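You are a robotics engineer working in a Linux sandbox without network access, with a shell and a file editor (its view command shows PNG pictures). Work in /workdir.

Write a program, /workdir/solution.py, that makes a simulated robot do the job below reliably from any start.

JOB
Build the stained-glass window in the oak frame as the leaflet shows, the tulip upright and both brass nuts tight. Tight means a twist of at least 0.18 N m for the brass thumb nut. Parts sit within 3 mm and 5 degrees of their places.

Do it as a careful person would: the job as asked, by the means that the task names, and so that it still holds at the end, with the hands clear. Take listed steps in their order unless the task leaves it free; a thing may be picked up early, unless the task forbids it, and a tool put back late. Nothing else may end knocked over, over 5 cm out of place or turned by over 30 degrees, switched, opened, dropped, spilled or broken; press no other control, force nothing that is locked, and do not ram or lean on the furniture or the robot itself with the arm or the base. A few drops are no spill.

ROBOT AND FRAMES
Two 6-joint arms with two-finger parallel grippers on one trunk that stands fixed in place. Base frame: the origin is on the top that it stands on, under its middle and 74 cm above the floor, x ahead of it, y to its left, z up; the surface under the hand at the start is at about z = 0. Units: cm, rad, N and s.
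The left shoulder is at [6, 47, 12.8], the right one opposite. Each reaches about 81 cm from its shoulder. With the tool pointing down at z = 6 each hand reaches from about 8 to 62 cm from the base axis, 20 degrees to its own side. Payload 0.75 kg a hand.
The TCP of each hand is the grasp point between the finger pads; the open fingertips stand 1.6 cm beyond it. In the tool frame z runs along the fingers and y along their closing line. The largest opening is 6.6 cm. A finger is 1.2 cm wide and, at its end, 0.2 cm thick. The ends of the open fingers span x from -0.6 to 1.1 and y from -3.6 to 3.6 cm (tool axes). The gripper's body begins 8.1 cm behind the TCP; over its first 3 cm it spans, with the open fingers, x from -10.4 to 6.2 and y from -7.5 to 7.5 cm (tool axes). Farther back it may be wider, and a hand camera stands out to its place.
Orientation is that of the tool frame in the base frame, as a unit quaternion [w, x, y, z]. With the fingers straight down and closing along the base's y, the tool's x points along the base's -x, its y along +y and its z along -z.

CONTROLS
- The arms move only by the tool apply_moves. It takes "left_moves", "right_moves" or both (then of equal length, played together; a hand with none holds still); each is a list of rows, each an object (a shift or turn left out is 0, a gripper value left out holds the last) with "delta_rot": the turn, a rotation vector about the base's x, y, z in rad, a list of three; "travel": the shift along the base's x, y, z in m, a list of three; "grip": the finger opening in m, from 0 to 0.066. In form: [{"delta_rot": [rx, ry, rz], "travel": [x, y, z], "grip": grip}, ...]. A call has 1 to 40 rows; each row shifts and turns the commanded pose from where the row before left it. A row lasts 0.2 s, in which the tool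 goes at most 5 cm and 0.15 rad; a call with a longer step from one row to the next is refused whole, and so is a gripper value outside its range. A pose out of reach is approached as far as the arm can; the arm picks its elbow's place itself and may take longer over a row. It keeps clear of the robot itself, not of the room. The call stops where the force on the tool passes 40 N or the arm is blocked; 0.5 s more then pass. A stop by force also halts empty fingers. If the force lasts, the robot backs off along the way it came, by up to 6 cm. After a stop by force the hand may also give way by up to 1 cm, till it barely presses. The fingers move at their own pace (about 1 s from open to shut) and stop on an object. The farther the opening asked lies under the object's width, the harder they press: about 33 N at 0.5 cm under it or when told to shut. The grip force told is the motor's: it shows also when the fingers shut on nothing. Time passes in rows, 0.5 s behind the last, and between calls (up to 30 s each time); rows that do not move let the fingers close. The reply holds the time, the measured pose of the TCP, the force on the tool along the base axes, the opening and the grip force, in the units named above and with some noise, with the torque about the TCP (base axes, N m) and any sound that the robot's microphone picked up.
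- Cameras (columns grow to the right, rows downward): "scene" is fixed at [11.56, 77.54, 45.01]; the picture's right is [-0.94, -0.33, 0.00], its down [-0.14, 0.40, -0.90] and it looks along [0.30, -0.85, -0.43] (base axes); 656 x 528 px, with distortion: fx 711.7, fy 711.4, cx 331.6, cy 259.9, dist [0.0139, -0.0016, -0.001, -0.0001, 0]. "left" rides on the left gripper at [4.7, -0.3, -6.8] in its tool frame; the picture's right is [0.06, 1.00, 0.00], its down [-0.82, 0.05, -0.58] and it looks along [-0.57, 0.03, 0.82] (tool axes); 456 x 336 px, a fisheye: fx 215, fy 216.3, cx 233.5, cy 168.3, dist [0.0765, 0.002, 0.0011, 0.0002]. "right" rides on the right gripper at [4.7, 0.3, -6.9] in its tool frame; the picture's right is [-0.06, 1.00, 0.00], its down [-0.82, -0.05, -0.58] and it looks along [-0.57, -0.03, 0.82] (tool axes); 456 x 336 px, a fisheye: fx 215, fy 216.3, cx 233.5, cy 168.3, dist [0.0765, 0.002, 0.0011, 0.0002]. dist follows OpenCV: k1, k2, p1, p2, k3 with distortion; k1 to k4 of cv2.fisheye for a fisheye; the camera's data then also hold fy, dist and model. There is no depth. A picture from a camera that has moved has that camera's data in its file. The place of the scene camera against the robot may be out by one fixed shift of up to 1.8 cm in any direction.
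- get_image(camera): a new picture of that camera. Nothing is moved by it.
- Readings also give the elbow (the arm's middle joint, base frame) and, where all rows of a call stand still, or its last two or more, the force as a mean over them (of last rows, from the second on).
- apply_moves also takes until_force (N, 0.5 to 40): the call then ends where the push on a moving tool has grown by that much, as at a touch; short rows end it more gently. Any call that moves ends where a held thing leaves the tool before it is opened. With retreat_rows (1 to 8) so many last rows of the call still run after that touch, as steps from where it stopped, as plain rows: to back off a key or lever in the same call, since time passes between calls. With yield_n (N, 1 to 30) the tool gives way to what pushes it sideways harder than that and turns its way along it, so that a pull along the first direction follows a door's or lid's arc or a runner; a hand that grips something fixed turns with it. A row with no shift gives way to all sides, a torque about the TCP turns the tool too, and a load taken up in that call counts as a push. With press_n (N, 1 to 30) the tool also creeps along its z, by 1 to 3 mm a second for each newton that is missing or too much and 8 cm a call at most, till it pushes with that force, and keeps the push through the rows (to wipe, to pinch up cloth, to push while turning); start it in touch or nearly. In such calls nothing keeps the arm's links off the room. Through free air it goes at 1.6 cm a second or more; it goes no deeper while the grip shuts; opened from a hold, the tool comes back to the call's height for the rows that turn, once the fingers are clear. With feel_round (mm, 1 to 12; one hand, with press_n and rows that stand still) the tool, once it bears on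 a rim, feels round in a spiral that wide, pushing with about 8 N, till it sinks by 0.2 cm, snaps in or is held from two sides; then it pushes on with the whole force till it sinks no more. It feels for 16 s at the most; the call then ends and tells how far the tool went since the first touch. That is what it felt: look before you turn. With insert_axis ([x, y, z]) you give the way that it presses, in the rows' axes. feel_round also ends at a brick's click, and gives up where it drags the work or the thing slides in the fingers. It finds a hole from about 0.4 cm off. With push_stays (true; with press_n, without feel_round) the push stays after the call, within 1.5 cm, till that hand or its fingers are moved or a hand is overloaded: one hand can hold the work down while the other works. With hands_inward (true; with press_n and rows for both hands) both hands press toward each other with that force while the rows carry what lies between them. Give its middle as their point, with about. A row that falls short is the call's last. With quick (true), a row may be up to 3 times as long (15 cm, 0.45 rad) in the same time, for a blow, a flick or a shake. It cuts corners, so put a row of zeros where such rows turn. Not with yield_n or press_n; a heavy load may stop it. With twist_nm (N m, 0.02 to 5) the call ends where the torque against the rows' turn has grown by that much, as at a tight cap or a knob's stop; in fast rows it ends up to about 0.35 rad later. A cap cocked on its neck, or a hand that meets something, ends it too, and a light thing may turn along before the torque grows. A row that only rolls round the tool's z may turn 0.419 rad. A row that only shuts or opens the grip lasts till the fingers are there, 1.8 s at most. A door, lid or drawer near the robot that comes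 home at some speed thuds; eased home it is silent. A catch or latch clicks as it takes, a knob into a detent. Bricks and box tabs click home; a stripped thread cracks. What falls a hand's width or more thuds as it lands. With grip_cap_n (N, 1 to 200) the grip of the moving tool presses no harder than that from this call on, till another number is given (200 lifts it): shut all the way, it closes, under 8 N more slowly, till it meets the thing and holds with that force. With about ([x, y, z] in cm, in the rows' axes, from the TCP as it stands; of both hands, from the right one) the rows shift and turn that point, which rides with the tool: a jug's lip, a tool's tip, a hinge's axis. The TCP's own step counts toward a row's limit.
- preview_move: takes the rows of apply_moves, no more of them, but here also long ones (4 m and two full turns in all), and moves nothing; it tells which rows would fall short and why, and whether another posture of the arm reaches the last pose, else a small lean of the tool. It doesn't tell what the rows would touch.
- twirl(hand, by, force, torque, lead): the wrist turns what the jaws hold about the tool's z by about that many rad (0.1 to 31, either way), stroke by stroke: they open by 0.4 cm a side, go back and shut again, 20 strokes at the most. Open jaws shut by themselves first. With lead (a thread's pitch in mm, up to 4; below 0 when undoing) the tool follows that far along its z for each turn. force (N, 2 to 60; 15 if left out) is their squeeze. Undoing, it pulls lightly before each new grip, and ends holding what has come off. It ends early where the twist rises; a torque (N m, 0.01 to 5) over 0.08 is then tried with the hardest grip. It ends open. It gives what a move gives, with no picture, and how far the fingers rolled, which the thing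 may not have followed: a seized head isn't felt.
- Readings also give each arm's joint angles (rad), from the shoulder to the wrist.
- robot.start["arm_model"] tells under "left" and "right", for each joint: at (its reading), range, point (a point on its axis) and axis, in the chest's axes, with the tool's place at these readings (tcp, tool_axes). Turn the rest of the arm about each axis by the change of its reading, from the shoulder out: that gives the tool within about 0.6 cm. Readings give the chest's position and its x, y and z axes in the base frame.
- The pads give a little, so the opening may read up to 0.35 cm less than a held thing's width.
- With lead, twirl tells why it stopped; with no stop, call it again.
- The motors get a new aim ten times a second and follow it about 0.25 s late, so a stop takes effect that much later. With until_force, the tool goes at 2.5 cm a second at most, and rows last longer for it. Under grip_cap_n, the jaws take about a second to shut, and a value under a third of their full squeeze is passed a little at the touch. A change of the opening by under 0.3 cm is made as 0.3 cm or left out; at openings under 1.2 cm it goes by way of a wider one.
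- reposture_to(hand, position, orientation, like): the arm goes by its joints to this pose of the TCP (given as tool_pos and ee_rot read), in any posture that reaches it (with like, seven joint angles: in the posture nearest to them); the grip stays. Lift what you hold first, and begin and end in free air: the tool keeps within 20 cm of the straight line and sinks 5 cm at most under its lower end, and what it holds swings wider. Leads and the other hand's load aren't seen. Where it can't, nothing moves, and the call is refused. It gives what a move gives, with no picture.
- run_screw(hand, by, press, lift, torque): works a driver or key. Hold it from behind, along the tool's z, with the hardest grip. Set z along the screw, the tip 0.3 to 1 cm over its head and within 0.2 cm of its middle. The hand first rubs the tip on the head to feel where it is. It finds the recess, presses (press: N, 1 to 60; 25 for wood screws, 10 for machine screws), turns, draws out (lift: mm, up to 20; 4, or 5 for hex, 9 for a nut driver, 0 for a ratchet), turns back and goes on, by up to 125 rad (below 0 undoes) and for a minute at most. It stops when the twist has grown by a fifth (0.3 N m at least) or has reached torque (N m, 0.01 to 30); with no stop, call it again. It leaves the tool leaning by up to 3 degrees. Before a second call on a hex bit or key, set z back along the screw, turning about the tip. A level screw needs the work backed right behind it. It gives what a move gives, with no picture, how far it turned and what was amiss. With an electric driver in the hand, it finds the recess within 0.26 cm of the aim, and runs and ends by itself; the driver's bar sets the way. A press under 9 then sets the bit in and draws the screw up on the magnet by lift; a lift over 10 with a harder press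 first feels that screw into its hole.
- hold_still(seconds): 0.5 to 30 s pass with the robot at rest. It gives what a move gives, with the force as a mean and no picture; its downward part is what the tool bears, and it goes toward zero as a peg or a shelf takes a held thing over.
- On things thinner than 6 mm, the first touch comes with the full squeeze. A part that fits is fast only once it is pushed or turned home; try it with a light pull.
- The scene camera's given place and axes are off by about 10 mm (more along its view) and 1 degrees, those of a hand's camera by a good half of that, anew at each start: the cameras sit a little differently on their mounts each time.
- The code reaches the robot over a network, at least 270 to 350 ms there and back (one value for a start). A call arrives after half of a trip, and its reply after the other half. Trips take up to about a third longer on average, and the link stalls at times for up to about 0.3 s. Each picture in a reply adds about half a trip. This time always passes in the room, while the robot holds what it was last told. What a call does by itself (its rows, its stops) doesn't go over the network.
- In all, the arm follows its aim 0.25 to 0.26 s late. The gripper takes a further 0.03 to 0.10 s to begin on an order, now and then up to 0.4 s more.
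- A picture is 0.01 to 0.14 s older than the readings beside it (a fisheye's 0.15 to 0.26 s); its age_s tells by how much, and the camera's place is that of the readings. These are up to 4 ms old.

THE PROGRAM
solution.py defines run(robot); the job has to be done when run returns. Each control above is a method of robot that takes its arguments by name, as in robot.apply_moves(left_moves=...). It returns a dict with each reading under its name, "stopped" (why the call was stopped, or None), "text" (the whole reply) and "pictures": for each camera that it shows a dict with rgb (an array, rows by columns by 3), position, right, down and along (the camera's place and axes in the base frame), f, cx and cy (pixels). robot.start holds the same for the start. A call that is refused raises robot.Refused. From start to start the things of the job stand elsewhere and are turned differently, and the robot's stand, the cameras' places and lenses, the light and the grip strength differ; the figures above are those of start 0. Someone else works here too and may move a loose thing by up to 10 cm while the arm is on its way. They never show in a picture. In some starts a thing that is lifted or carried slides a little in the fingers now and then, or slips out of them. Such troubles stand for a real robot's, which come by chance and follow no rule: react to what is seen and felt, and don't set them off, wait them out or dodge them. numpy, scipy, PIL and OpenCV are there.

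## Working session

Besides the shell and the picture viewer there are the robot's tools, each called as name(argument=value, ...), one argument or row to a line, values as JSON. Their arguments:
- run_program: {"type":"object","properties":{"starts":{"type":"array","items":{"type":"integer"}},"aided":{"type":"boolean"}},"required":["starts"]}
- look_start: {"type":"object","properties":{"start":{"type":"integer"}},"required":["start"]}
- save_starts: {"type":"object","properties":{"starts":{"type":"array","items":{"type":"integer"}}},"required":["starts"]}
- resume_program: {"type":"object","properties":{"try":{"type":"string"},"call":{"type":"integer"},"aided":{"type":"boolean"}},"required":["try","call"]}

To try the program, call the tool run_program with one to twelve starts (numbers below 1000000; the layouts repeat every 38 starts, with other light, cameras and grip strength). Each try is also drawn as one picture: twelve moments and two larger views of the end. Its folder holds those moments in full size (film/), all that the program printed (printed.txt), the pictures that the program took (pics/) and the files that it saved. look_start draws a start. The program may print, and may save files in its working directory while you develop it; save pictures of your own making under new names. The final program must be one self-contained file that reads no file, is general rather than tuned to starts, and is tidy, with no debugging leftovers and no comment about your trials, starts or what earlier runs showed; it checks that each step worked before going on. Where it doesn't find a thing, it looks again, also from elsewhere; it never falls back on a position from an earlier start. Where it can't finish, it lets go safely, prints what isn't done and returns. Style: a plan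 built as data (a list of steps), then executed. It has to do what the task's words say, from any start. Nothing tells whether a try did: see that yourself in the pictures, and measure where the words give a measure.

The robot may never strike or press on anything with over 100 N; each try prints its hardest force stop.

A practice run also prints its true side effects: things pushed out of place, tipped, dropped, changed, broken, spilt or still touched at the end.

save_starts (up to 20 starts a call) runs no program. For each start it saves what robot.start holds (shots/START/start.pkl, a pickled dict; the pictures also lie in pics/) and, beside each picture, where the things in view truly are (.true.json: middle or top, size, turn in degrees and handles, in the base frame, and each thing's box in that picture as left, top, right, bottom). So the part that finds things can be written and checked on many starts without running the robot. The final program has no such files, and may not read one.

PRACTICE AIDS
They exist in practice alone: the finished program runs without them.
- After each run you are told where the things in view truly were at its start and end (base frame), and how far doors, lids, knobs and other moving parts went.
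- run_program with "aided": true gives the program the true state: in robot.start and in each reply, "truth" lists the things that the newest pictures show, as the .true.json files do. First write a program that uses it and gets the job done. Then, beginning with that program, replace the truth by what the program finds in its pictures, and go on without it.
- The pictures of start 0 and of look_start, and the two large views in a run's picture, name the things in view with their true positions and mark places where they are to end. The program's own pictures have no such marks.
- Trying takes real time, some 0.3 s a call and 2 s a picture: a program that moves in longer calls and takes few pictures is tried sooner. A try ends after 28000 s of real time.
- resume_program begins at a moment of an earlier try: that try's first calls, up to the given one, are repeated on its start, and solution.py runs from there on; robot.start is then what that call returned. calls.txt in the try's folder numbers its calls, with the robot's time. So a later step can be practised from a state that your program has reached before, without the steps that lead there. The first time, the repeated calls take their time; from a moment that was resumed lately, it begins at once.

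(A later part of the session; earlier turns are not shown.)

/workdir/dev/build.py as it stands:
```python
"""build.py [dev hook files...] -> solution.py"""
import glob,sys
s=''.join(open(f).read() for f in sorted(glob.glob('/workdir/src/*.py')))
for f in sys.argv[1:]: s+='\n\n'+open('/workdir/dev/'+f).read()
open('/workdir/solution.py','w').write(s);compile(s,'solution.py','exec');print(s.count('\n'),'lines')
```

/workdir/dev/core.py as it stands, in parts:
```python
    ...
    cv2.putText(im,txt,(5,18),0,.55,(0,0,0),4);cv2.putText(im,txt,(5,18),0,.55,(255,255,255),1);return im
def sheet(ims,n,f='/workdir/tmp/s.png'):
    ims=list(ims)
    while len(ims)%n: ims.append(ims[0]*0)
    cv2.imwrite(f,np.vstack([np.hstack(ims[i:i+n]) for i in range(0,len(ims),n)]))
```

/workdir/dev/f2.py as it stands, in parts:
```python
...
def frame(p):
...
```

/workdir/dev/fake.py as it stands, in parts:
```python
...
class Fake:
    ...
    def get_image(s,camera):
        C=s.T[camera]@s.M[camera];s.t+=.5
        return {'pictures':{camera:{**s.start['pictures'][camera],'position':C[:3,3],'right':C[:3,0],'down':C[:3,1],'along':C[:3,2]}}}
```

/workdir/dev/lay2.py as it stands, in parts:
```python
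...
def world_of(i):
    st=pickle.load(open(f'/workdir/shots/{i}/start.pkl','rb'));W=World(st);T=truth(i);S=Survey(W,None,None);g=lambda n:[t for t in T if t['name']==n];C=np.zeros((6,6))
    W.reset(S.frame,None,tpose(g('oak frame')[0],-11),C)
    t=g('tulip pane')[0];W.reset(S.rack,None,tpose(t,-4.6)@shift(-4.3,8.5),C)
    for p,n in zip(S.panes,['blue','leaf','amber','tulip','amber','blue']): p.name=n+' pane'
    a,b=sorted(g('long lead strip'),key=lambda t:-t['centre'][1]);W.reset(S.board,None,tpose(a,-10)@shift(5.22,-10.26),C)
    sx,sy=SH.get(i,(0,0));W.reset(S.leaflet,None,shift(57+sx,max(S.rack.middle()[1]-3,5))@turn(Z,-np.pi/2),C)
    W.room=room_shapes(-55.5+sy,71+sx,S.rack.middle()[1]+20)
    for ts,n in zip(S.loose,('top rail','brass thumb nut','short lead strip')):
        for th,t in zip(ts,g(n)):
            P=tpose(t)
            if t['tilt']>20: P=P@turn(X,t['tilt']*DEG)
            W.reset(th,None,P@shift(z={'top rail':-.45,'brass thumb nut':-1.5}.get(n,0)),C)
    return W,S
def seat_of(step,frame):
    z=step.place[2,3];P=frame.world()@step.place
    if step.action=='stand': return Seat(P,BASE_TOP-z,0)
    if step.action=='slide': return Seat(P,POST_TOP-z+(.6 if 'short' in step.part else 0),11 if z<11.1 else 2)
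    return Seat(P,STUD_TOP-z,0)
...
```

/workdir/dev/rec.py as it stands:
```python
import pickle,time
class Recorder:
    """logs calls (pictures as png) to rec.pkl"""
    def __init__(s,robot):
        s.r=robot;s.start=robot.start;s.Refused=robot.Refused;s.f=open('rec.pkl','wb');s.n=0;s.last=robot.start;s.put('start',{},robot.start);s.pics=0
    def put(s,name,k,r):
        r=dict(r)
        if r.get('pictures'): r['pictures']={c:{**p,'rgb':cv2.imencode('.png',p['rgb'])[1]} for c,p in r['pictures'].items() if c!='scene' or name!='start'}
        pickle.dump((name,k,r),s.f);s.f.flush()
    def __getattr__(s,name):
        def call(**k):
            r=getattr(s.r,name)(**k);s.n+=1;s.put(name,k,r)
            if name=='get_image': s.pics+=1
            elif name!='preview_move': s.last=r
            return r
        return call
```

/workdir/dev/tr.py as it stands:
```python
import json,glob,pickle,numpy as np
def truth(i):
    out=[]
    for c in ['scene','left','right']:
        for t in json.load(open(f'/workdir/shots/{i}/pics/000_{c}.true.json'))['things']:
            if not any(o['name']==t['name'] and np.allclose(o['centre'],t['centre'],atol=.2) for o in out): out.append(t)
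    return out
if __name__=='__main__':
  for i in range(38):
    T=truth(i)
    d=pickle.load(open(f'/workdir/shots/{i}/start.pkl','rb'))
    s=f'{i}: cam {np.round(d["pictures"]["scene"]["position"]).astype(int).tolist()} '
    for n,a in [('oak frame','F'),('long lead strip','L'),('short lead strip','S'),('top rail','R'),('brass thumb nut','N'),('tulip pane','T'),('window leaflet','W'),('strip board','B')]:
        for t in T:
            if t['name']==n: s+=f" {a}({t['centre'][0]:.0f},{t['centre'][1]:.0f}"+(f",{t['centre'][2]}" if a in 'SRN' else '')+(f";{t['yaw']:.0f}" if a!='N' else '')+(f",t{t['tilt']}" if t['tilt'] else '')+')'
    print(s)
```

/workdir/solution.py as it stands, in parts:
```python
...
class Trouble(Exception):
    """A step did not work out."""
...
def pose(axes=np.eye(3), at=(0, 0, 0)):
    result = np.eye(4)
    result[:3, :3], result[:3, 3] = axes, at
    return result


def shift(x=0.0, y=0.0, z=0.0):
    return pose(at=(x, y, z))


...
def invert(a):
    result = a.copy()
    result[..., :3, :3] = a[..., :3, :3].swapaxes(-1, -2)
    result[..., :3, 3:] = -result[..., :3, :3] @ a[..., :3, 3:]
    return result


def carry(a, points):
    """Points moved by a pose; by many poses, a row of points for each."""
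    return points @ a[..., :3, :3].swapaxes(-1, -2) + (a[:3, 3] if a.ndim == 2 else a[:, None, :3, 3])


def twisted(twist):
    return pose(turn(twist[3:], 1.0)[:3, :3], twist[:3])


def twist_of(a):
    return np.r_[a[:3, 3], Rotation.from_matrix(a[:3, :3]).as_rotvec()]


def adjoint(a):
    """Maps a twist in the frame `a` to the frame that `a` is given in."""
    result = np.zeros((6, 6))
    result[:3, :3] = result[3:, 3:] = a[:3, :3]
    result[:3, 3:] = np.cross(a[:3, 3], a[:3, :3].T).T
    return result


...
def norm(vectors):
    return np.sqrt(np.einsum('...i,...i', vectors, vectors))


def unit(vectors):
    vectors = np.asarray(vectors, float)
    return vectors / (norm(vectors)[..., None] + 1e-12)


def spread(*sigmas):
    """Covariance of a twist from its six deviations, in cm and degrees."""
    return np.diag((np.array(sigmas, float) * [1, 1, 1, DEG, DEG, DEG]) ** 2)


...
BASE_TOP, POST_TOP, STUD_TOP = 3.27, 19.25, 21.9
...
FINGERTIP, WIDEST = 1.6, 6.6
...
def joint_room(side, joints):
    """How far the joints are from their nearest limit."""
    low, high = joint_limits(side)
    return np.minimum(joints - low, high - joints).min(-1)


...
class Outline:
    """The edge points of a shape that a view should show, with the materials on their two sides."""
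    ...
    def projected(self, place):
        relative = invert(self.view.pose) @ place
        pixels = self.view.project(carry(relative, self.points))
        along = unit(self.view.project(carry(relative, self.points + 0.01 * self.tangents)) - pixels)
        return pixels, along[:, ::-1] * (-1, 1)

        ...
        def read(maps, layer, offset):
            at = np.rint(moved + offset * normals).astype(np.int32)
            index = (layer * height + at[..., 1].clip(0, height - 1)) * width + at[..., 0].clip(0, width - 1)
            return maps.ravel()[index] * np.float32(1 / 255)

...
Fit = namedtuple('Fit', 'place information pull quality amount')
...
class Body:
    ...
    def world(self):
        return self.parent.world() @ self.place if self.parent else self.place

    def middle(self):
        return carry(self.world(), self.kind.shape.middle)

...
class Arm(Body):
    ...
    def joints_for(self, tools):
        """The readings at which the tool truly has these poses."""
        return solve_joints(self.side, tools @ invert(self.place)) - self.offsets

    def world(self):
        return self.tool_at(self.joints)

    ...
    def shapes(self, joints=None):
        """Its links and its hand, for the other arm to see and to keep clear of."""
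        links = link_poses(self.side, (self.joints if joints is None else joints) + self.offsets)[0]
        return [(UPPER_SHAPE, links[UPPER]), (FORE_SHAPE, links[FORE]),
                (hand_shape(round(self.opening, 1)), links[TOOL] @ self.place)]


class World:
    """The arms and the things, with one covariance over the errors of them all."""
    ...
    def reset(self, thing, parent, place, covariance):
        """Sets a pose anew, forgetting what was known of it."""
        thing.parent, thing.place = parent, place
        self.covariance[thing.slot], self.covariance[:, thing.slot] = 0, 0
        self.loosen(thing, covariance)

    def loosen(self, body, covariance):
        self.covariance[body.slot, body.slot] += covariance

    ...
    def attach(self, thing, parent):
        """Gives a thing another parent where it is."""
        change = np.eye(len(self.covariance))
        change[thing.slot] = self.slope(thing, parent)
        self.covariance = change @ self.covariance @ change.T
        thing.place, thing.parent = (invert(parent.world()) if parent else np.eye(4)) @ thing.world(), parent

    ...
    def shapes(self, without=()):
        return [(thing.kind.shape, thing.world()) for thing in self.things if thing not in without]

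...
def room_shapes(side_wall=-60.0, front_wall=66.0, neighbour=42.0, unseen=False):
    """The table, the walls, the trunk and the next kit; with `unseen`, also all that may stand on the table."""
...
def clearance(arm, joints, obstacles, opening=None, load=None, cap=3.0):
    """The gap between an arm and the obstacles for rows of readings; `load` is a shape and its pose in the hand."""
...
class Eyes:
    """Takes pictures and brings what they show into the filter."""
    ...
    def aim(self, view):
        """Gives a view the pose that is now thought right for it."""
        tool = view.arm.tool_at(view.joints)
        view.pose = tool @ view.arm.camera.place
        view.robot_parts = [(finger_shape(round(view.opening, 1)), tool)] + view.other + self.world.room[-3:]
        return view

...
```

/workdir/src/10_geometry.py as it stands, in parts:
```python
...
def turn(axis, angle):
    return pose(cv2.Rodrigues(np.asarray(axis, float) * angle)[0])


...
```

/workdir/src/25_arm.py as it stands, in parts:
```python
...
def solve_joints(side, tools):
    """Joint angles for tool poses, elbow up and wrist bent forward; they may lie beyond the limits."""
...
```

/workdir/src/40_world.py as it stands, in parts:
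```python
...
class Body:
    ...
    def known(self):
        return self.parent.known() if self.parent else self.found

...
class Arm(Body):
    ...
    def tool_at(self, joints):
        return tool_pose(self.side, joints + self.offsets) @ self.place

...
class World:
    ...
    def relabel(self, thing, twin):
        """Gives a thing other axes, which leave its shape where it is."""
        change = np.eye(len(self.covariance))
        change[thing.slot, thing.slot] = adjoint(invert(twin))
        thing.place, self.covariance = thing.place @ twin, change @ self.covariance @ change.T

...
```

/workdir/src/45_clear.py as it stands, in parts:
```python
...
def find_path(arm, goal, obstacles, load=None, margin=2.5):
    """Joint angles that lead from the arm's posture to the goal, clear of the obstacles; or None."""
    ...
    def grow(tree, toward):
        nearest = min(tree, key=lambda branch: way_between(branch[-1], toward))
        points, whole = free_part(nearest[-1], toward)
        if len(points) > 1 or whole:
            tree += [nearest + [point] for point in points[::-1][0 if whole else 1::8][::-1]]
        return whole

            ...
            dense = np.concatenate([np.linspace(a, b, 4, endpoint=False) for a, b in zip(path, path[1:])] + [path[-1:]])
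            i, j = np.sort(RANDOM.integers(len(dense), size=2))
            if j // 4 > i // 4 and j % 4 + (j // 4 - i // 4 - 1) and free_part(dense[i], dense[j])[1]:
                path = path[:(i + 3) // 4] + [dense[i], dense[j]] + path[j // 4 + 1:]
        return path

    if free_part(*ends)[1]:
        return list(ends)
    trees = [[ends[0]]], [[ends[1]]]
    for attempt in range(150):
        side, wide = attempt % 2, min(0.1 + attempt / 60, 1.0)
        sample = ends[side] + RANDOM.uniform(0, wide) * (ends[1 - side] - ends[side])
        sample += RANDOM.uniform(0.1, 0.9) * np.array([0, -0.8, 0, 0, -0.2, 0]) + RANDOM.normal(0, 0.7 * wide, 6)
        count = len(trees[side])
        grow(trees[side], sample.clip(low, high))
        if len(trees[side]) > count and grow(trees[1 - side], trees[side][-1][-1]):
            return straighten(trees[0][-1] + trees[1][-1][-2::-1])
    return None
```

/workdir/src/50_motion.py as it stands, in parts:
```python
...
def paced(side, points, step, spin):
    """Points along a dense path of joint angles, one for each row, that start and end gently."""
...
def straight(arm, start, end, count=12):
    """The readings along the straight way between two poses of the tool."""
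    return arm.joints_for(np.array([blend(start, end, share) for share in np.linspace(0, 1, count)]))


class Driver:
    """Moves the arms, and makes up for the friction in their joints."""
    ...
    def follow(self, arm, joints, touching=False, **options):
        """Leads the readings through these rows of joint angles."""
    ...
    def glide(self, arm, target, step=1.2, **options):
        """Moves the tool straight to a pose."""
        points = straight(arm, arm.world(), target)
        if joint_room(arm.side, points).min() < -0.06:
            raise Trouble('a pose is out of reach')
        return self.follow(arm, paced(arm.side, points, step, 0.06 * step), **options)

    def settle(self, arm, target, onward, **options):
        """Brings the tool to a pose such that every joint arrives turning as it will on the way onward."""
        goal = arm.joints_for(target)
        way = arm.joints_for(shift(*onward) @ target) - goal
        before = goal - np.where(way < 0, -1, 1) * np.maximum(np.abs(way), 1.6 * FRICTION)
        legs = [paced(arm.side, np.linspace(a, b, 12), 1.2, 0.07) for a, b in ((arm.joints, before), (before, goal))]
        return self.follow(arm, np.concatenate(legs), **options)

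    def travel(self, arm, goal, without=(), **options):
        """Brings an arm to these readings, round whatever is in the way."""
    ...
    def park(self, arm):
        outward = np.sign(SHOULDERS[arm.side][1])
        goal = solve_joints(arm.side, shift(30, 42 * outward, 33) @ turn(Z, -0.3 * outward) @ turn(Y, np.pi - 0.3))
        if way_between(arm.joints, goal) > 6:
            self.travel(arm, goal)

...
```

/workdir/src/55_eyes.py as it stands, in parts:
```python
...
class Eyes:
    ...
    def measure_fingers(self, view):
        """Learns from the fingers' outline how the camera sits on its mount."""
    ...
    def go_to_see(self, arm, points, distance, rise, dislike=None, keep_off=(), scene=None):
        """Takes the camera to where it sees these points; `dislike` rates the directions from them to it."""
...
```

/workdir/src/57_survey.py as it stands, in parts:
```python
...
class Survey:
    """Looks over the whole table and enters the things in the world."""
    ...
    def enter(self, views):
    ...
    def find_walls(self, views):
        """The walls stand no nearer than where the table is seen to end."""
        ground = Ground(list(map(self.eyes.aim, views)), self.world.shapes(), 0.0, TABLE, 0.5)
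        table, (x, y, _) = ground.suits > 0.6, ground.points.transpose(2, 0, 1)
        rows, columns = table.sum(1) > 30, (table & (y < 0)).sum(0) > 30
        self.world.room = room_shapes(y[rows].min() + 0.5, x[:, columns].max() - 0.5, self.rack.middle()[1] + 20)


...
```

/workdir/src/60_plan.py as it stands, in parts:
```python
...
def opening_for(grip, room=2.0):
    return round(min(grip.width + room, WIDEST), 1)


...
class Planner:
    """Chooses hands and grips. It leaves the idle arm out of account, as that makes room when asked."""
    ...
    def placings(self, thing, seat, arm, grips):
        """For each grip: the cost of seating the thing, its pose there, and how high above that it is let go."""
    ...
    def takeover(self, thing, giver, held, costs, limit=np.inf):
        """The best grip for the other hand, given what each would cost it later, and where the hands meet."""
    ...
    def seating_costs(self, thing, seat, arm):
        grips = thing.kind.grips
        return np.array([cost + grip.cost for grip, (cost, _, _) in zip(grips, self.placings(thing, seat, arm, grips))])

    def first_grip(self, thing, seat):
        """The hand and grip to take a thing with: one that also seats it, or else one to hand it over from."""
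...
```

```bash
cd /workdir
sed -i 's/np.maximum(np.abs(way), 1.6 \* FRICTION)/np.maximum(np.abs(way), FRICTION)/' src/50_motion.py
cat > src/70_work.py <<'E'


# ---------------------------------------------------------------- the work

class Hands:
    """Takes things, passes them from hand to hand and lets them go."""

    def __init__(self, world, driver, eyes, planner):
        self.world, self.driver, self.eyes, self.planner = world, driver, eyes, planner

    def look(self, arm, *things):
        view = self.eyes.snap(arm)
        return [self.eyes.measure(view, thing).quality for thing in things]

    def in_hand(self, thing, *sigmas):
        """A covariance for a held thing from deviations in the tool's axes."""
        to_thing = adjoint(invert(thing.place) @ shift(*PAD))
        return to_thing @ spread(*sigmas) @ to_thing.T

    def close_on(self, thing, arm, grip):
        """Brings the open fingers from the stand-off round a thing and shuts them."""
        base = [thing.parent] if thing.parent and thing.parent.kind else []
        for back in (STAND_OFF, 2.6):
            self.driver.glide(arm, thing.world() @ grip.tool @ shift(z=-back))
            view = self.eyes.snap(arm)
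            self.eyes.measure_fingers(view)
            if [self.eyes.measure(view, seen).quality for seen in base + [thing]][-1] < 0.4:
                raise Trouble(f'the {thing.name} is not seen where it was')
        for _ in range(3):
            target = thing.world() @ grip.tool
            self.driver.glide(arm, target, 0.8)
            if norm(target[:3, 3] - arm.world()[:3, 3]) < 0.18:
                break
        self.driver.grip(arm, 0.0)
        if not max(grip.width - 0.45, 0.12) < arm.opening < grip.width + 0.3:
            raise Trouble(f'the fingers missed the {thing.name}')
        off = twist_of(invert(grip.tool) @ invert(thing.world()) @ arm.world()) * (1, 0, 1, 0, 1, 0)
        arm.load, arm.grip = thing, grip
        self.world.reset(thing, arm, invert(grip.tool @ twisted(off)), np.zeros((6, 6)))
        self.world.loosen(thing, self.in_hand(thing, 0.12, 0.03, 0.12, 1.0, 2.0, 1.0))
        for stand in base:
            self.world.loosen(stand, spread(0.3, 0.3, 0, 0, 0, 1.5))

    def take(self, thing, arm, grip):
        self.driver.park(arm.other)
        self.driver.grip(arm, opening_for(grip))
        self.driver.travel(arm, arm.joints_for(thing.world() @ grip.tool @ shift(z=-STAND_OFF)))
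        self.close_on(thing, arm, grip)
        self.driver.glide(arm, shift(z=LIFTS.get(thing.kind.name, 2.0)) @ arm.world())
        self.check_hold(arm)

    def check_hold(self, arm):
        """Looks where the held thing now sits in the fingers, and gives that view."""
        thing = arm.load
        if arm.opening < max(arm.grip.width - 0.5, 0.12):
            raise Trouble(f'the {thing.name} has slipped out')
        view = self.eyes.snap(arm)
        for scale in (1, 6):
            self.world.loosen(thing, self.in_hand(thing, *scale * np.array([0.04, 0, 0.04]), 0.2, 0.6 * scale, 0.2))
            if self.eyes.measure(view, thing).quality > 0.45:
                break
        return view

    def held_grip(self, arm):
        return arm.grip._replace(tool=invert(arm.load.place))

    def let_go(self, arm, parent, room=0.8):
        self.driver.grip(arm, opening_for(arm.grip, room))
        self.world.attach(arm.load, parent)
        arm.load = None

    def back_off(self, arm, distance):
        """Draws the hand away, the clearest way between straight back and straight up."""
        tool, obstacles = arm.world(), self.world.obstacles(arm)
        ways = [unit(share * Z - (1 - share) * tool[:3, 2]) for share in (0, 0.25, 0.5, 0.75, 1)]
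        marks = []
        for way in ways:
            joints = straight(arm, tool, shift(*way * distance) @ tool)[1:]
            gaps = clearance(arm, joints, obstacles, cap=1.0)
            marks.append(gaps.min() + gaps.mean() + 20 * min(joint_room(arm.side, joints).min(), 0))
        self.driver.glide(arm, shift(*ways[np.argmax(marks)] * distance) @ tool, 1.5)

    def hand_over(self, thing, grip, meeting):
        giver = thing.parent
        taker = giver.other
        self.driver.park(taker)
        self.driver.travel(giver, meeting)
        self.check_hold(giver)
        self.driver.grip(taker, opening_for(grip))
        self.driver.travel(taker, taker.joints_for(thing.world() @ grip.tool @ shift(z=-STAND_OFF)))
        self.close_on(thing, taker, grip)
        giver.load = None
        self.driver.grip(giver, opening_for(giver.grip, 1.5))
        self.driver.glide(giver, giver.world() @ shift(z=-STAND_OFF))
        self.check_hold(taker)


class Builder:
    """Carries out the steps of the plan."""

    def __init__(self, robot):
        self.robot, self.world = robot, World(robot.start)
        self.driver = Driver(robot, self.world)
        self.eyes = Eyes(robot, self.world, self.driver)
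        self.planner = Planner(self.world)
        self.hands = Hands(self.world, self.driver, self.eyes, self.planner)
        self.survey = Survey(self.world, self.driver, self.eyes)
        self.frame = self.survey.frame

    def seat(self, step):
        height, place = step.place[2, 3], self.frame.world() @ step.place
        if step.action == 'stand':
            return Seat(place, BASE_TOP - height, 0)
        if step.action == 'slide':
            return Seat(place, POST_TOP - height + (0.6 if step.part == SHORT.name else 0), 11 if height < 11.1 else 2)
        return Seat(place, STUD_TOP - height, 0)

    def fetch(self, step):
        """Brings a part for the step into a hand that can seat it."""
        seat = self.seat(step)
        parts = [thing for thing in self.world.things if thing.name == step.part and not thing.built and thing.known()]
        choices = []
        for part in parts:
            with contextlib.suppress(Trouble):
                choices.append((self.planner.first_grip(part, seat), part))
        if not choices:
            raise Trouble(f'no {step.part} is within reach')
        choice, part = min(choices, key=lambda entry: entry[0].cost)
        self.hands.take(part, choice.arm, choice.grip)
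        arm, held = choice.arm, self.hands.held_grip(choice.arm)
        own = self.planner.placings(part, seat, arm, [held])[0][0]
        second, meeting = self.planner.takeover(part, arm, held, self.planner.seating_costs(part, seat, arm.other),
                                                own - HAND_OVER_COST)
        if second:
            self.hands.hand_over(part, second.grip, meeting)
        return part

    def built(self):
        return [thing for thing in self.world.things if thing.built]

    def watch(self, part):
        """Looks at the held part and the frame with both cameras."""
        arm = part.parent
        views = [self.hands.check_hold(arm)] + ([self.eyes.snap(arm.other)] if self.watching else [])
        for view in views:
            for thing in [self.frame] + [thing for thing in self.built() if thing.kind in (LONG, RAIL)]:
                self.eyes.measure(view, thing)
            if view.arm is not arm:
                self.eyes.measure(view, part)

    def goal(self, step, part, height):
        """The tool's pose that holds the part so high over its place."""
        place = self.frame.world() @ shift(z=height) @ step.place
        return place @ invert(part.place)

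    def bring_over(self, step, part):
        """Takes the part over its place and the other camera to where it sees it enter."""
        arm, seat = part.parent, self.seat(step)
        cost, place, release = self.planner.placings(part, seat, arm, [self.hands.held_grip(arm)])[0]
        if not np.isfinite(cost):
            raise Trouble(f'the {part.name} cannot be seated as it is held')
        self.world.relabel(part, invert(invert(seat.place) @ place))
        self.driver.park(arm.other)
        self.driver.travel(arm, arm.joints_for(self.goal(step, part, seat.entry + HOVER)))
        ends = part.kind.shape.bounds[:, 0] * (0.9 if part.kind is not NUT else 0)
        points = carry(seat.place, np.array([(x, 0, seat.entry + 0.3) for x in ends]))
        own = unit(arm.camera.world()[:3, 3] - points.mean(0))
        keep_off = [shape for height in (seat.entry, (seat.entry + release) / 2, release)
                    for shape in arm.shapes(arm.joints_for(self.goal(step, part, height)))]
        across = seat.place[:3, 1] * (step.action != 'stand')
        self.driver.grip(arm.other, WIDEST)
        self.watching = self.eyes.go_to_see(
            arm.other, points, (14, 38), (10, 65), lambda back: 8 * (back @ own) ** 2 - 8 * (back @ across) ** 2, keep_off,
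            self.world.shapes([part])) is not None
        return seat, release

    def miss(self, step, part):
        """How far the part's lower ends lie beside their way down, along and across the window."""
        ends = np.array([(x, 0, part.kind.shape.bounds[0, 2]) for x in part.kind.shape.bounds[:, 0]])
        off = carry(invert(self.goal(step, part, 0) @ part.place) @ part.world(), ends) - ends
        return off
E
cat > dev/ck.py <<'E'
import os
def log(*a):
    with open('log.txt','a') as f: print(*[np.round(x,2) if isinstance(x,(np.ndarray,float,np.floating)) else x for x in a],file=f)
np.set_printoptions(precision=2,suppress=True,linewidth=200)
def dump(B,tag):
    """checkpoint for resume_program"""
    W=B.world;P=W.parts();ix={id(p):i for i,p in enumerate(P)}
    enc=lambda v:('#',ix[id(v)]) if isinstance(v,Body) else ('g',tuple(v)) if isinstance(v,Grip) else ('v',v)
    d=dict(cov=W.covariance,parts=[{k:enc(v) for k,v in vars(p).items() if k!='kind'} for p in P],room=(W.room[1][0].bounds[1,1],W.room[2][0].bounds[0,0],W.room[3][0].bounds[0,1]),start=getattr(B,'start0',None) or B.robot.start,tag=tag)
    pickle.dump(d,open(f'ck_{B.robot.n+getattr(B,"n0",0)}.pkl','wb'));log('CK',B.robot.n+getattr(B,'n0',0),tag,'t=%.0f cpu=%.0f'%(B.robot.last['time'],time.process_time()))
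def load(robot,path):
    d=pickle.load(open(path,'rb'));st=robot.start;robot.start=d['start'];B=Builder(robot);robot.start=st;B.start0=d['start'];B.n0=int(path.split('ck_')[1][:-4])
    W=B.world;P=W.parts();W.covariance=d['cov'];W.room=room_shapes(*d['room'])
    for p,vs in zip(P,d['parts']): vars(p).update({k:P[v] if t=='#' else Grip(*v) if t=='g' else v for k,(t,v) in vs.items()})
    return B,d['tag']
class Spy:
    """logs fits and saves overlays"""
    def __init__(s,B):
        s.B=B;E=B.eyes;m=E.measure;s.n=0;s.view=None;s.txt='';s.on=False;sn=E.snap
        def measure(view,thing,*a,**k):
            r=m(view,thing,*a,**k)
            if view is s.view: s.txt+=' %s%.2f'%(thing.name[:2],r.quality)
            return r
        def snap(arm,*a):
            s.flush();s.view=sn(arm,*a);s.txt='';s.call=B.robot.n+getattr(B,'n0',0);s.state=None;return s.view
        E.measure=measure;E.snap=snap;pl=B.driver.play
        def play(*a,**k):
            s.flush();r=pl(*a,**k)
            if not r: log('  STOP',B.robot.n+getattr(B,'n0',0),B.robot.last['stopped'],B.robot.last['text'][:300].replace('\n',' '))
            t=B.robot.last['text']
            if 'hear' in t or 'sound' in t or 'thud' in t or 'click' in t or 'crack' in t: log('  SOUND',[l for l in t.split('\n') if any(w in l for w in('hear','sound','thud','click','crack'))])
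            return r
        B.driver.play=play
    def flush(s):
        v=s.view;s.view=None
        if v is None or not s.on: return
        s.B.eyes.aim(v);items=s.B.world.shapes();pts=[]
        for k,(sh,p) in enumerate(items):
            if norm(carry(p,sh.middle)-v.pose[:3,3])<45: pts.append(Outline(v,sh,p,[i for i in items if i[1] is not p],gap=3).projected(p)[0])
        os.makedirs('ov',exist_ok=True);pickle.dump((cv2.imencode('.png',v.rgb)[1],pts,f'{s.call}{v.arm.side[0]}'+s.txt),open(f'ov/{s.call}.pkl','wb'));log('  pic',s.call,v.arm.side[0],s.txt)
def truth_of(B,name,near):
    r=B.robot.r.get_image(camera='scene');B.robot.n+=1;c=[t for t in r.get('truth',[]) if name in t['name']]
    return c and (lambda t:(t['centre'],t['yaw'],t['tilt'],t['foot_top_z']))(min(c,key=lambda t:norm(np.array(t['centre'])-near)))
E
cat > dev/ov.py <<'E'
"""ov.py run ncol scale call[:x,y,w,h] ... -> tmp/s.png (negative scale: no overlay)"""
import sys,pickle,cv2,numpy as np,glob
run,n,s=sys.argv[1],int(sys.argv[2]),float(sys.argv[3]);ims=[];plain=s<0;s=abs(s)
cols=[(255,0,255),(255,255,0),(0,0,255),(0,255,255),(255,0,0),(0,255,0)]
for a in sys.argv[4:]:
    c,*crop=a.split(':');png,pts,txt=pickle.load(open(f'/workdir/runs/{run}/ov/{c}.pkl','rb'))
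    im=cv2.resize(cv2.imdecode(png,1)[:,:,::-1],None,fx=s,fy=s,interpolation=cv2.INTER_CUBIC)
    for k,P in enumerate([] if plain else pts):
        for u in P: cv2.circle(im,tuple(np.round(((u+.5)*s-.5)*8).astype(int).tolist()),5 if s<2 else 7,cols[k%6],-1,cv2.LINE_AA,3)
    if crop:
        x,y,w,h=map(int,crop[0].split(','));x=int(np.clip(x-w/2,0,456-w));y=int(np.clip(y-h/2,0,336-h));im=im[int(y*s):int(y*s)+int(h*s),int(x*s):int(x*s)+int(w*s)].copy()
    cv2.putText(im,txt,(3,14),0,.45,(0,0,0),3);cv2.putText(im,txt,(3,14),0,.45,(255,255,255),1);ims.append(im)
while len(ims)%n: ims.append(ims[0]*0)
cv2.imwrite('/workdir/tmp/s.png',np.vstack([np.hstack(ims[i:i+n]) for i in range(0,len(ims),n)]))
E
cat > dev/h_1.py <<'E'
def run(robot):
    robot=Recorder(robot);B=Builder(robot);S=Spy(B);D=B.driver
    B.survey.run(robot.start);dump(B,0);S.on=True
    try:
      for k,step in enumerate(PLAN[:5]):
        part=B.fetch(step);arm=part.parent;log('held',step.part,arm.side,arm.opening,twist_of(arm.grip.tool@part.place));dump(B,(k,'held'))
        seat,release=B.bring_over(step,part);log('over',release,B.watching);B.watch(part);dump(B,(k,'over'))
        def st(tag): m=B.miss(step,part);log(tag,robot.n,m[:,0].mean(),m[:,1],'z',m[:,2]-seat.entry,'F',np.array(robot.last.get(arm.side+'_mean force',robot.last[arm.side+'_ft_force'])))
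        st('hover');ok=False
        for attempt in range(5):
            for j in range(3):
                D.settle(arm,B.goal(step,part,seat.entry+.4),-Z);st(' settle')
                if j==0: B.watch(part);st(' seen  ')
                if np.abs(B.miss(step,part)[:,:2]).max()<.05: break
            D.follow(arm,straight(arm,arm.world(),B.goal(step,part,seat.entry-.5),5)[1:],touching=True);st(' plunge')
            if B.miss(step,part)[:,2].mean()<seat.entry-.25: ok=True;break
            B.watch(part);st(' seen  ');B.world.loosen(B.frame,spread(.03,.03,0,0,0,.1))
        if not ok: break
        B.watch(part);st(' seen in')
        D.glide(arm,B.goal(step,part,release+.1),1.0,touching=True,until_force=12);st(' down')
        B.watch(part);st(' seen down')
        B.hands.let_go(arm,B.frame);B.hands.back_off(arm,5);part.built=True
        B.world.loosen(B.frame,spread(.05,.05,0,0,0,.2))
        B.world.reset(part,B.frame,step.place,spread(.04,.04,.05,1,1,1.5) if k<2 else spread(.08,.08,.2,.5,.3,1))
        for a in (arm,arm.other): B.hands.look(a,B.frame,*B.built())
        log('placed',twist_of(invert(step.place)@part.place)*[1,1,1,57.3,57.3,57.3],truth_of(B,step.part.split()[0],part.middle()));dump(B,(k+1))
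    except Trouble as e: log('TROUBLE',e);print(e)
    S.flush()
E
python3 dev/build.py rec.py ck.py h_1.py; cat > dev/fk.py <<'E'
import os,pickle;os.makedirs('/workdir/tmp/fk',exist_ok=True);os.chdir('/workdir/tmp/fk')
exec(open('/workdir/solution.py').read());exec(open('/workdir/dev/fake.py').read())
import sys;sys.path.insert(0,'/workdir/dev');import lay2
def srun(s,start):
    W,S=lay2.world_of(0)
    for a,b in zip(s.world.things,W.things):
        a.name=b.name
        if b.found: s.world.reset(a,None,b.place,np.zeros((6,6)))
    s.world.room=room_shapes(-55.5,71,50)
Survey.run=srun;Eyes.measure=lambda s,v,t,e=0:Fit(0,0,0,.8,50);Eyes.measure_fingers=lambda s,v:0
g=Driver.grip
def grip(s,arm,o,**k): g(s,arm,o or (1.15 if arm.side=='right' else .35),**k)
Driver.grip=grip
open('log.txt','w');run(Fake(0));print(open('log.txt').read()[-1500:])
E
python3 dev/fk.py 2>&1 | tail -32
```

```text
1852 lines
the right arm finds no way
CK 0 0 t=0 cpu=2
TROUBLE the right arm finds no way
```

```bash
cd /workdir/dev; cat > t.py <<'E'
from lay2 import *
W,S=world_of(0);P=Planner(W);L,R=W.arms
step=PLAN[0];seat=seat_of(step,S.frame)
L.joints=solve_joints('left',shift(30,42,33)@turn(Z,-.3)@turn(Y,np.pi-.3))
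for th in [t for t in W.things if t.name==step.part]:
    ch=P.first_grip(th,seat);R.opening=3.2;g=R.joints_for(th.world()@ch.grip.tool@shift(z=-5));print(ch.cost,R.joints,g,th.world()@ch.grip.tool)
    print(clearance(R,np.array([R.joints,g]),W.obstacles(R)),[clearance(R,g[None],[o])[0].round(1) for o in W.obstacles(R)])
    for i in range(5):
        t=time.process_time();p=find_path(R,g,W.obstacles(R));print(p and len(p),'%.2f'%(time.process_time()-t))
E
python3 t.py
```

```text
5.050883574471136 [ 0.94  0.52  0.71 -0.    1.93  0.94] [ 0.89  0.1   2.   -1.09  0.73  1.62] [[ -0.64  -0.     0.77  47.24]
 [ -0.     1.     0.   -19.9 ]
 [ -0.77   0.    -0.64  10.85]
 [  0.     0.     0.     1.  ]]
[2.51 0.24] [np.float64(3.0), np.float64(3.0), np.float64(3.0), np.float64(3.0), np.float64(3.0), np.float64(3.0), np.float64(3.0), np.float64(0.2), np.float64(3.0), np.float64(3.0), np.float64(3.0), np.float64(3.0), np.float64(3.0), np.float64(3.0), np.float64(3.0), np.float64(3.0), np.float64(3.0), np.float64(2.0), np.float64(3.0), np.float64(3.0), np.float64(3.0), np.float64(3.0), np.float64(3.0), np.float64(3.0), np.float64(3.0), np.float64(3.0), np.float64(3.0), np.float64(3.0)]
7 0.08
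4 0.08
8 0.07
5 0.08
10 0.12
2.686956051252643 [ 0.94  0.52  0.71 -0.    1.93  0.94] [ 0.76 -0.02  2.16 -1.13  0.63  1.6 ] [[ -0.64  -0.     0.77  47.24]
 [ -0.     1.     0.   -25.82]
 [ -0.77   0.    -0.64  10.85]
 [  0.     0.     0.     1.  ]]
[2.51 1.45] [np.float64(3.0), np.float64(1.4), np.float64(3.0), np.float64(3.0), np.float64(3.0), np.float64(3.0), np.float64(3.0), np.float64(3.0), np.float64(3.0), np.float64(3.0), np.float64(3.0), np.float64(3.0), np.float64(3.0), np.float64(3.0), np.float64(3.0), np.float64(3.0), np.float64(3.0), np.float64(3.0), np.float64(2.0), np.float64(3.0), np.float64(3.0), np.float64(3.0), np.float64(3.0), np.float64(3.0), np.float64(3.0), np.float64(3.0), np.float64(3.0), np.float64(3.0)]
None 0.98
8 0.49
None 0.86
None 0.84
7 0.87
```

```bash
cd /workdir; python3 - <<'E'
p='src/45_clear.py';s=open(p).read()
s=s.replace('''    trees = [[ends[0]]], [[ends[1]]]
''','''    trees = [[ends[0]]], [[ends[1]]]
    for tree, end in zip(trees, ends):
        tool = arm.tool_at(end)
        for way in (-tool[:3, 2], Z):
            for distance in (4, 8, 13):
                grow(tree, arm.joints_for(shift(*way * distance) @ tool).clip(low, high))
''')
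open(p,'w').write(s)
p='src/50_motion.py';s=open(p).read()
s=s.replace('''        for _ in range(3):
            path = find_path(arm, goal, self.world.obstacles(arm, without), load)
            if path is None:
                break
            legs = [paced(arm.side, np.linspace(a, b, 30), 3.8, 0.12) for a, b in zip(path, path[1:])]
''','''        for margin in (2.5, 1.8, 1.2):
            path = find_path(arm, goal, self.world.obstacles(arm, without), load, margin)
            if path is None:
                continue
            legs = [paced(arm.side, np.linspace(a, b, 30), 1.5 * margin, 0.12) for a, b in zip(path, path[1:])]
''')
open(p,'w').write(s)
p='src/57_survey.py';s=open(p).read()
s=s.replace("room_shapes(y[rows].min() + 0.5,","room_shapes(y[rows].min() - 3.5,").replace('"""The walls stand no nearer than where the table is seen to end."""','"""The walls stand just beyond where the table is seen to end."""')
open(p,'w').write(s)
E
sed -i 's/room_shapes(-55.5+sy/room_shapes(-59+sy/' dev/lay2.py; sed -i 's/room_shapes(-55.5,/room_shapes(-59,/' dev/fk.py
python3 dev/build.py rec.py ck.py h_1.py;python3 dev/fk.py 2>&1 | tail -22
```

```text
1857 lines
Traceback (most recent call last):
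  File "/workdir/dev/fk.py", line 14, in <module>
    open('log.txt','w');run(Fake(0));print(open('log.txt').read()[-1500:])
                        ~~~^^^^^^^^^
  File "<string>", line 1855, in run
  File "<string>", line 1826, in truth_of
  File "<string>", line 19, in get_image
KeyError: 'scene'
```

```bash
cd /workdir; sed -i 's/^Driver.grip=grip/Driver.grip=grip;truth_of=lambda *a:None/' dev/fk.py; python3 dev/fk.py 2>&1 | tail -22; sed -n 95,110p solution.py | cat -A | cut -c1-60 | head -5; wc -l src/*
```

```text
CK 149 (4, 'held') t=320 cpu=20
  pic 149 l  bl0.80
over 9.0 False
CK 152 (4, 'over') t=325 cpu=21
hover 152 -0.04 [-0.06 -0.04] z [1.36 1.29] F [0. 0. 0.]
  pic 152 l  bl0.80 oa0.80 lo0.80 lo0.80
 settle 153 -0.09 [0.13 0.13] z [1.21 1.32] F [0. 0. 0.]
 seen   154 -0.09 [0.13 0.13] z [1.21 1.32] F [0. 0. 0.]
  pic 154 l  bl0.80 oa0.80 lo0.80 lo0.80
 settle 155 -0.14 [0.22 0.24] z [0.72 0.77] F [0. 0. 0.]
 settle 156 -0.05 [0.09 0.1 ] z [0.53 0.55] F [0. 0. 0.]
 plunge 157 0.17 [-0.26 -0.29] z [-0.45 -0.44] F [0. 0. 0.]
 seen in 158 0.17 [-0.26 -0.29] z [-0.45 -0.44] F [0. 0. 0.]
  pic 158 l  bl0.80 oa0.80 lo0.80 lo0.80
 down 159 -0.01 [0.07 0.09] z [-6.84 -6.83] F [0. 0. 0.]
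 seen down 160 -0.01 [0.07 0.09] z [-6.84 -6.83] F [0. 0. 0.]
  pic 160 l  bl0.80 oa0.80 lo0.80 lo0.80
  pic 163 l  oa0.80 bl0.80 le0.80 bl0.80 lo0.80 lo0.80
placed [0. 0. 0. 0. 0. 0.] None
CK 164 5 t=344 cpu=21
  pic 164 r  oa0.80 bl0.80 le0.80 bl0.80 lo0.80 lo0.80

$
def spread(*sigmas):$
    """Covariance of a twist from its six deviations, in cm 
    return np.diag((np.array(sigmas, float) * [1, 1, 1, DEG,
$
   98 src/10_geometry.py
  193 src/20_shapes.py
   66 src/25_arm.py
  293 src/30_vision.py
   69 src/35_kinds.py
  164 src/40_world.py
  113 src/45_clear.py
  105 src/50_motion.py
  231 src/55_eyes.py
   97 src/57_survey.py
  131 src/60_plan.py
  181 src/70_work.py
   23 src/90_run.py
 1764 total
```

run_program(
  starts=[0,2,3,8],
  aided=true,
)

```text
start 0: the program ran to its end; ended at 515 s after 209 calls; force stops 0; side effects: none; picture: runs/011_start0/film.png
truly, at the start (base frame, cm): oak frame middle [36.8, -0.4, 11.0], turned -92.0 degrees; long lead strip middle [47.7, -19.9, 10.0], turned -90.0 degrees; long lead strip middle [47.7, -25.8, 10.0], turned -90.0 degrees; short lead strip middle [28.1, 8.2, 0.6], turned 92.0 degrees; short lead strip middle [19.1, -16.3, 0.6], turned -165.0 degrees; short lead strip middle [19.7, -3.6, 0.6], turned 44.0 degrees; blue pane middle [38.2, 26.2, 4.6], turned -79.0 degrees; leaf pane middle [28.3, 33.1, 4.6], turned -79.0 degrees; blue pane middle [20.0, 31.6, 4.6], turned -79.0 degrees; amber pane middle [29.9, 24.7, 4.6], turned -79.0 degrees; tulip pane middle [21.5, 23.1, 4.6], turned -79.0 degrees; amber pane middle [36.7, 34.7, 4.6], turned -79.0 degrees; top rail middle [37.4, -31.0, 1.8], turned 0.0 degrees; brass thumb nut middle [27.7, -39.6, 1.5], turned 78.0 degrees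; brass thumb nut middle [14.2, -4.8, 1.5], turned 6.0 degrees; window leaflet middle [57.4, 17.5, 13.3], turned -88.0 degrees
truly, at the end (base frame, cm): oak frame middle [36.8, -0.4, 11.0], turned -92.0 degrees; long lead strip middle [36.9, 2.8, 10.0], turned -92.0 degrees; long lead strip middle [36.7, -3.6, 10.0], turned -92.0 degrees; short lead strip middle [28.1, 8.2, 0.6], turned 92.0 degrees; short lead strip middle [19.1, -16.3, 0.6], turned -165.0 degrees; short lead strip middle [19.7, -3.6, 0.6], turned 44.0 degrees; blue pane middle [36.6, -6.8, 7.2], turned -92.0 degrees; leaf pane middle [36.9, -0.4, 7.2], turned 88.0 degrees; blue pane middle [37.0, 6.1, 7.2], turned 88.0 degrees; amber pane middle [29.9, 24.7, 4.6], turned -79.0 degrees; tulip pane middle [21.5, 23.1, 4.6], turned -79.0 degrees; amber pane middle [36.7, 34.7, 4.6], turned -79.0 degrees; top rail middle [37.1, -31.2, 1.8], turned 0.0 degrees; brass thumb nut middle [27.7, -39.6, 1.5], turned 78.0 degrees; brass thumb nut middle [14.2, -4.8, 1.5], turned 6.0 degrees; window leaflet middle [57.4, 17.5, 13.3], turned -88.0 degrees

start 2: the program ran to its end; ended at 462 s after 192 calls; force stops 0; side effects: none; picture: runs/011_start2/film.png
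truly, at the start (base frame, cm): oak frame middle [37.4, 1.0, 11.0], turned 121.0 degrees; long lead strip middle [41.7, -18.6, 10.0], turned -83.0 degrees; long lead strip middle [42.4, -24.5, 10.0], turned -83.0 degrees; short lead strip middle [15.0, -7.7, 0.6], turned -133.0 degrees; short lead strip middle [15.6, 6.6, 0.6], turned -119.0 degrees; short lead strip middle [34.1, -18.9, 1.4], turned -124.0 degrees; blue pane middle [37.7, 21.4, 4.6], turned -89.0 degrees; leaf pane middle [29.0, 29.8, 4.6], turned -89.0 degrees; blue pane middle [20.5, 29.6, 4.6], turned -89.0 degrees; amber pane middle [29.2, 21.2, 4.6], turned -89.0 degrees; tulip pane middle [20.7, 21.1, 4.6], turned -89.0 degrees; amber pane middle [37.5, 30.0, 4.6], turned -89.0 degrees; top rail middle [47.2, -30.9, 1.0], turned -85.0 degrees; brass thumb nut middle [39.4, -39.6, 1.5], turned 128.0 degrees; brass thumb nut middle [14.3, -30.4, 1.5], turned 50.0 degrees; strip board middle [32.1, -25.0, 1.9], turned -83.0 degrees
truly, at the end (base frame, cm): oak frame middle [37.4, 1.0, 11.0], turned 121.0 degrees; long lead strip middle [39.0, -1.8, 10.0], turned -59.0 degrees; long lead strip middle [35.7, 3.7, 10.0], turned -59.0 degrees; short lead strip middle [15.0, -7.7, 0.6], turned -133.0 degrees; short lead strip middle [15.6, 6.6, 0.6], turned -119.0 degrees; short lead strip middle [34.0, -19.0, 1.4], turned -124.0 degrees; blue pane middle [40.7, -4.5, 7.2], turned -59.0 degrees; leaf pane middle [37.4, 1.0, 7.2], turned -59.0 degrees; blue pane middle [34.0, 6.5, 7.2], turned -59.0 degrees; amber pane middle [29.1, 21.3, 4.6], turned -89.0 degrees; tulip pane middle [20.6, 21.1, 4.6], turned -89.0 degrees; amber pane middle [37.4, 30.1, 4.6], turned -89.0 degrees; top rail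 middle [47.2, -30.9, 1.0], turned -85.0 degrees; brass thumb nut middle [39.4, -39.6, 1.5], turned 128.0 degrees; brass thumb nut middle [14.3, -30.4, 1.5], turned 50.0 degrees; pane rack middle [29.0, 25.6, 1.0], turned -89.0 degrees

start 3: the program ran to its end; ended at 276 s after 114 calls; force stops 0; side effects: wh ll long1 is still touched; picture: runs/011_start3/film.png
truly, at the start (base frame, cm): oak frame middle [24.4, -4.7, 11.0], turned -98.0 degrees; long lead strip middle [45.3, -26.1, 10.0], turned -90.0 degrees; long lead strip middle [45.3, -32.0, 10.0], turned -90.0 degrees; short lead strip middle [9.2, -12.7, 0.6], turned 178.0 degrees; short lead strip middle [39.8, -35.3, 1.4], turned -90.0 degrees; short lead strip middle [13.0, -18.8, 0.6], turned -130.0 degrees; blue pane middle [41.8, 15.1, 4.6], turned -91.0 degrees; leaf pane middle [33.4, 23.9, 4.6], turned -91.0 degrees; blue pane middle [24.9, 24.0, 4.6], turned -91.0 degrees; amber pane middle [33.3, 15.3, 4.6], turned -91.0 degrees; tulip pane middle [24.8, 15.4, 4.6], turned -91.0 degrees; amber pane middle [41.9, 23.7, 4.6], turned -91.0 degrees; top rail middle [35.3, -44.2, 1.0], turned -6.0 degrees; brass thumb nut middle [23.3, -37.2, 2.3], turned 160.0 degrees; brass thumb nut middle [50.1, -18.1, 1.5], turned -178.0 degrees; pane rack middle [33.3, 19.6, 1.0], turned -91.0 degrees
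truly, at the end (base frame, cm): oak frame middle [24.4, -4.7, 11.0], turned -98.0 degrees; long lead strip middle [24.0, -7.8, 10.0], turned 80.0 degrees; long lead strip middle [25.1, -1.6, 12.6], turned 83.0 degrees; short lead strip middle [9.2, -12.7, 0.6], turned 178.0 degrees; short lead strip middle [39.7, -35.4, 1.4], turned -90.0 degrees; short lead strip middle [13.0, -18.8, 0.6], turned -130.0 degrees; blue pane middle [41.8, 15.1, 4.6], turned -91.0 degrees; leaf pane middle [33.4, 23.9, 4.6], turned -91.0 degrees; blue pane middle [24.9, 24.0, 4.6], turned -91.0 degrees; amber pane middle [33.3, 15.3, 4.6], turned -91.0 degrees; tulip pane middle [24.8, 15.4, 4.6], turned -91.0 degrees; amber pane middle [41.9, 23.7, 4.6], turned -91.0 degrees; top rail middle [35.3, -44.2, 1.0], turned -6.0 degrees; brass thumb nut middle [23.2, -37.2, 2.3], turned 160.0 degrees; brass thumb nut middle [50.1, -18.1, 1.5], turned -178.0 degrees; pane rack middle [33.3, 19.6, 1.0], turned -91.0 degrees

start 8: the program ran to its end; ended at 517 s after 212 calls; force stops 0; side effects: none; picture: runs/011_start8/film.png
truly, at the start (base frame, cm): oak frame middle [29.4, 1.1, 11.0], turned 59.0 degrees; long lead strip middle [42.7, -19.9, 10.0], turned -94.0 degrees; long lead strip middle [42.3, -25.8, 10.0], turned -94.0 degrees; short lead strip middle [48.5, -2.1, 0.6], turned 69.0 degrees; short lead strip middle [49.3, -25.4, 0.6], turned -116.0 degrees; short lead strip middle [18.4, -20.3, 0.6], turned 61.0 degrees; blue pane middle [39.1, 22.4, 4.6], turned -93.0 degrees; leaf pane middle [31.1, 31.4, 4.6], turned -93.0 degrees; blue pane middle [22.6, 31.8, 4.6], turned -93.0 degrees; amber pane middle [30.7, 22.8, 4.6], turned -93.0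 degrees; tulip pane middle [22.2, 23.2, 4.6], turned -93.0 degrees; amber pane middle [39.6, 30.9, 4.6], turned -93.0 degrees; top rail middle [29.1, -36.6, 1.4], turned 149.0 degrees; brass thumb nut middle [56.6, 0.1, 1.5], turned 29.0 degrees; brass thumb nut middle [12.3, -13.2, 1.5], turned 65.0 degrees; strip board middle [32.1, -24.3, 1.9], turned -94.0 degrees
truly, at the end (base frame, cm): oak frame middle [29.4, 1.1, 11.0], turned 59.0 degrees; long lead strip middle [31.1, 3.8, 10.0], turned 59.0 degrees; long lead strip middle [27.8, -1.7, 10.0], turned 59.0 degrees; short lead strip middle [48.5, -2.1, 0.6], turned 69.0 degrees; short lead strip middle [49.3, -25.4, 0.6], turned -116.0 degrees; short lead strip middle [18.3, -20.3, 0.6], turned 62.0 degrees; blue pane middle [32.7, 6.5, 7.2], turned 59.0 degrees; leaf pane middle [29.4, 1.0, 7.2], turned 58.0 degrees; blue pane middle [26.1, -4.4, 7.2], turned 59.0 degrees; amber pane middle [30.6, 22.8, 4.6], turned -93.0 degrees; tulip pane middle [22.2, 23.2, 4.6], turned -93.0 degrees; amber pane middle [39.6, 30.9, 4.6], turned -93.0 degrees; top rail middle [29.0, -36.7, 1.4], turned 150.0 degrees; brass thumb nut middle [56.6, 0.1, 1.5], turned 29.0 degrees; brass thumb nut middle [12.3, -13.2, 1.5], turned 65.0 degrees; pane rack middle [30.9, 27.1, 1.0], turned -93.0 degrees
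```

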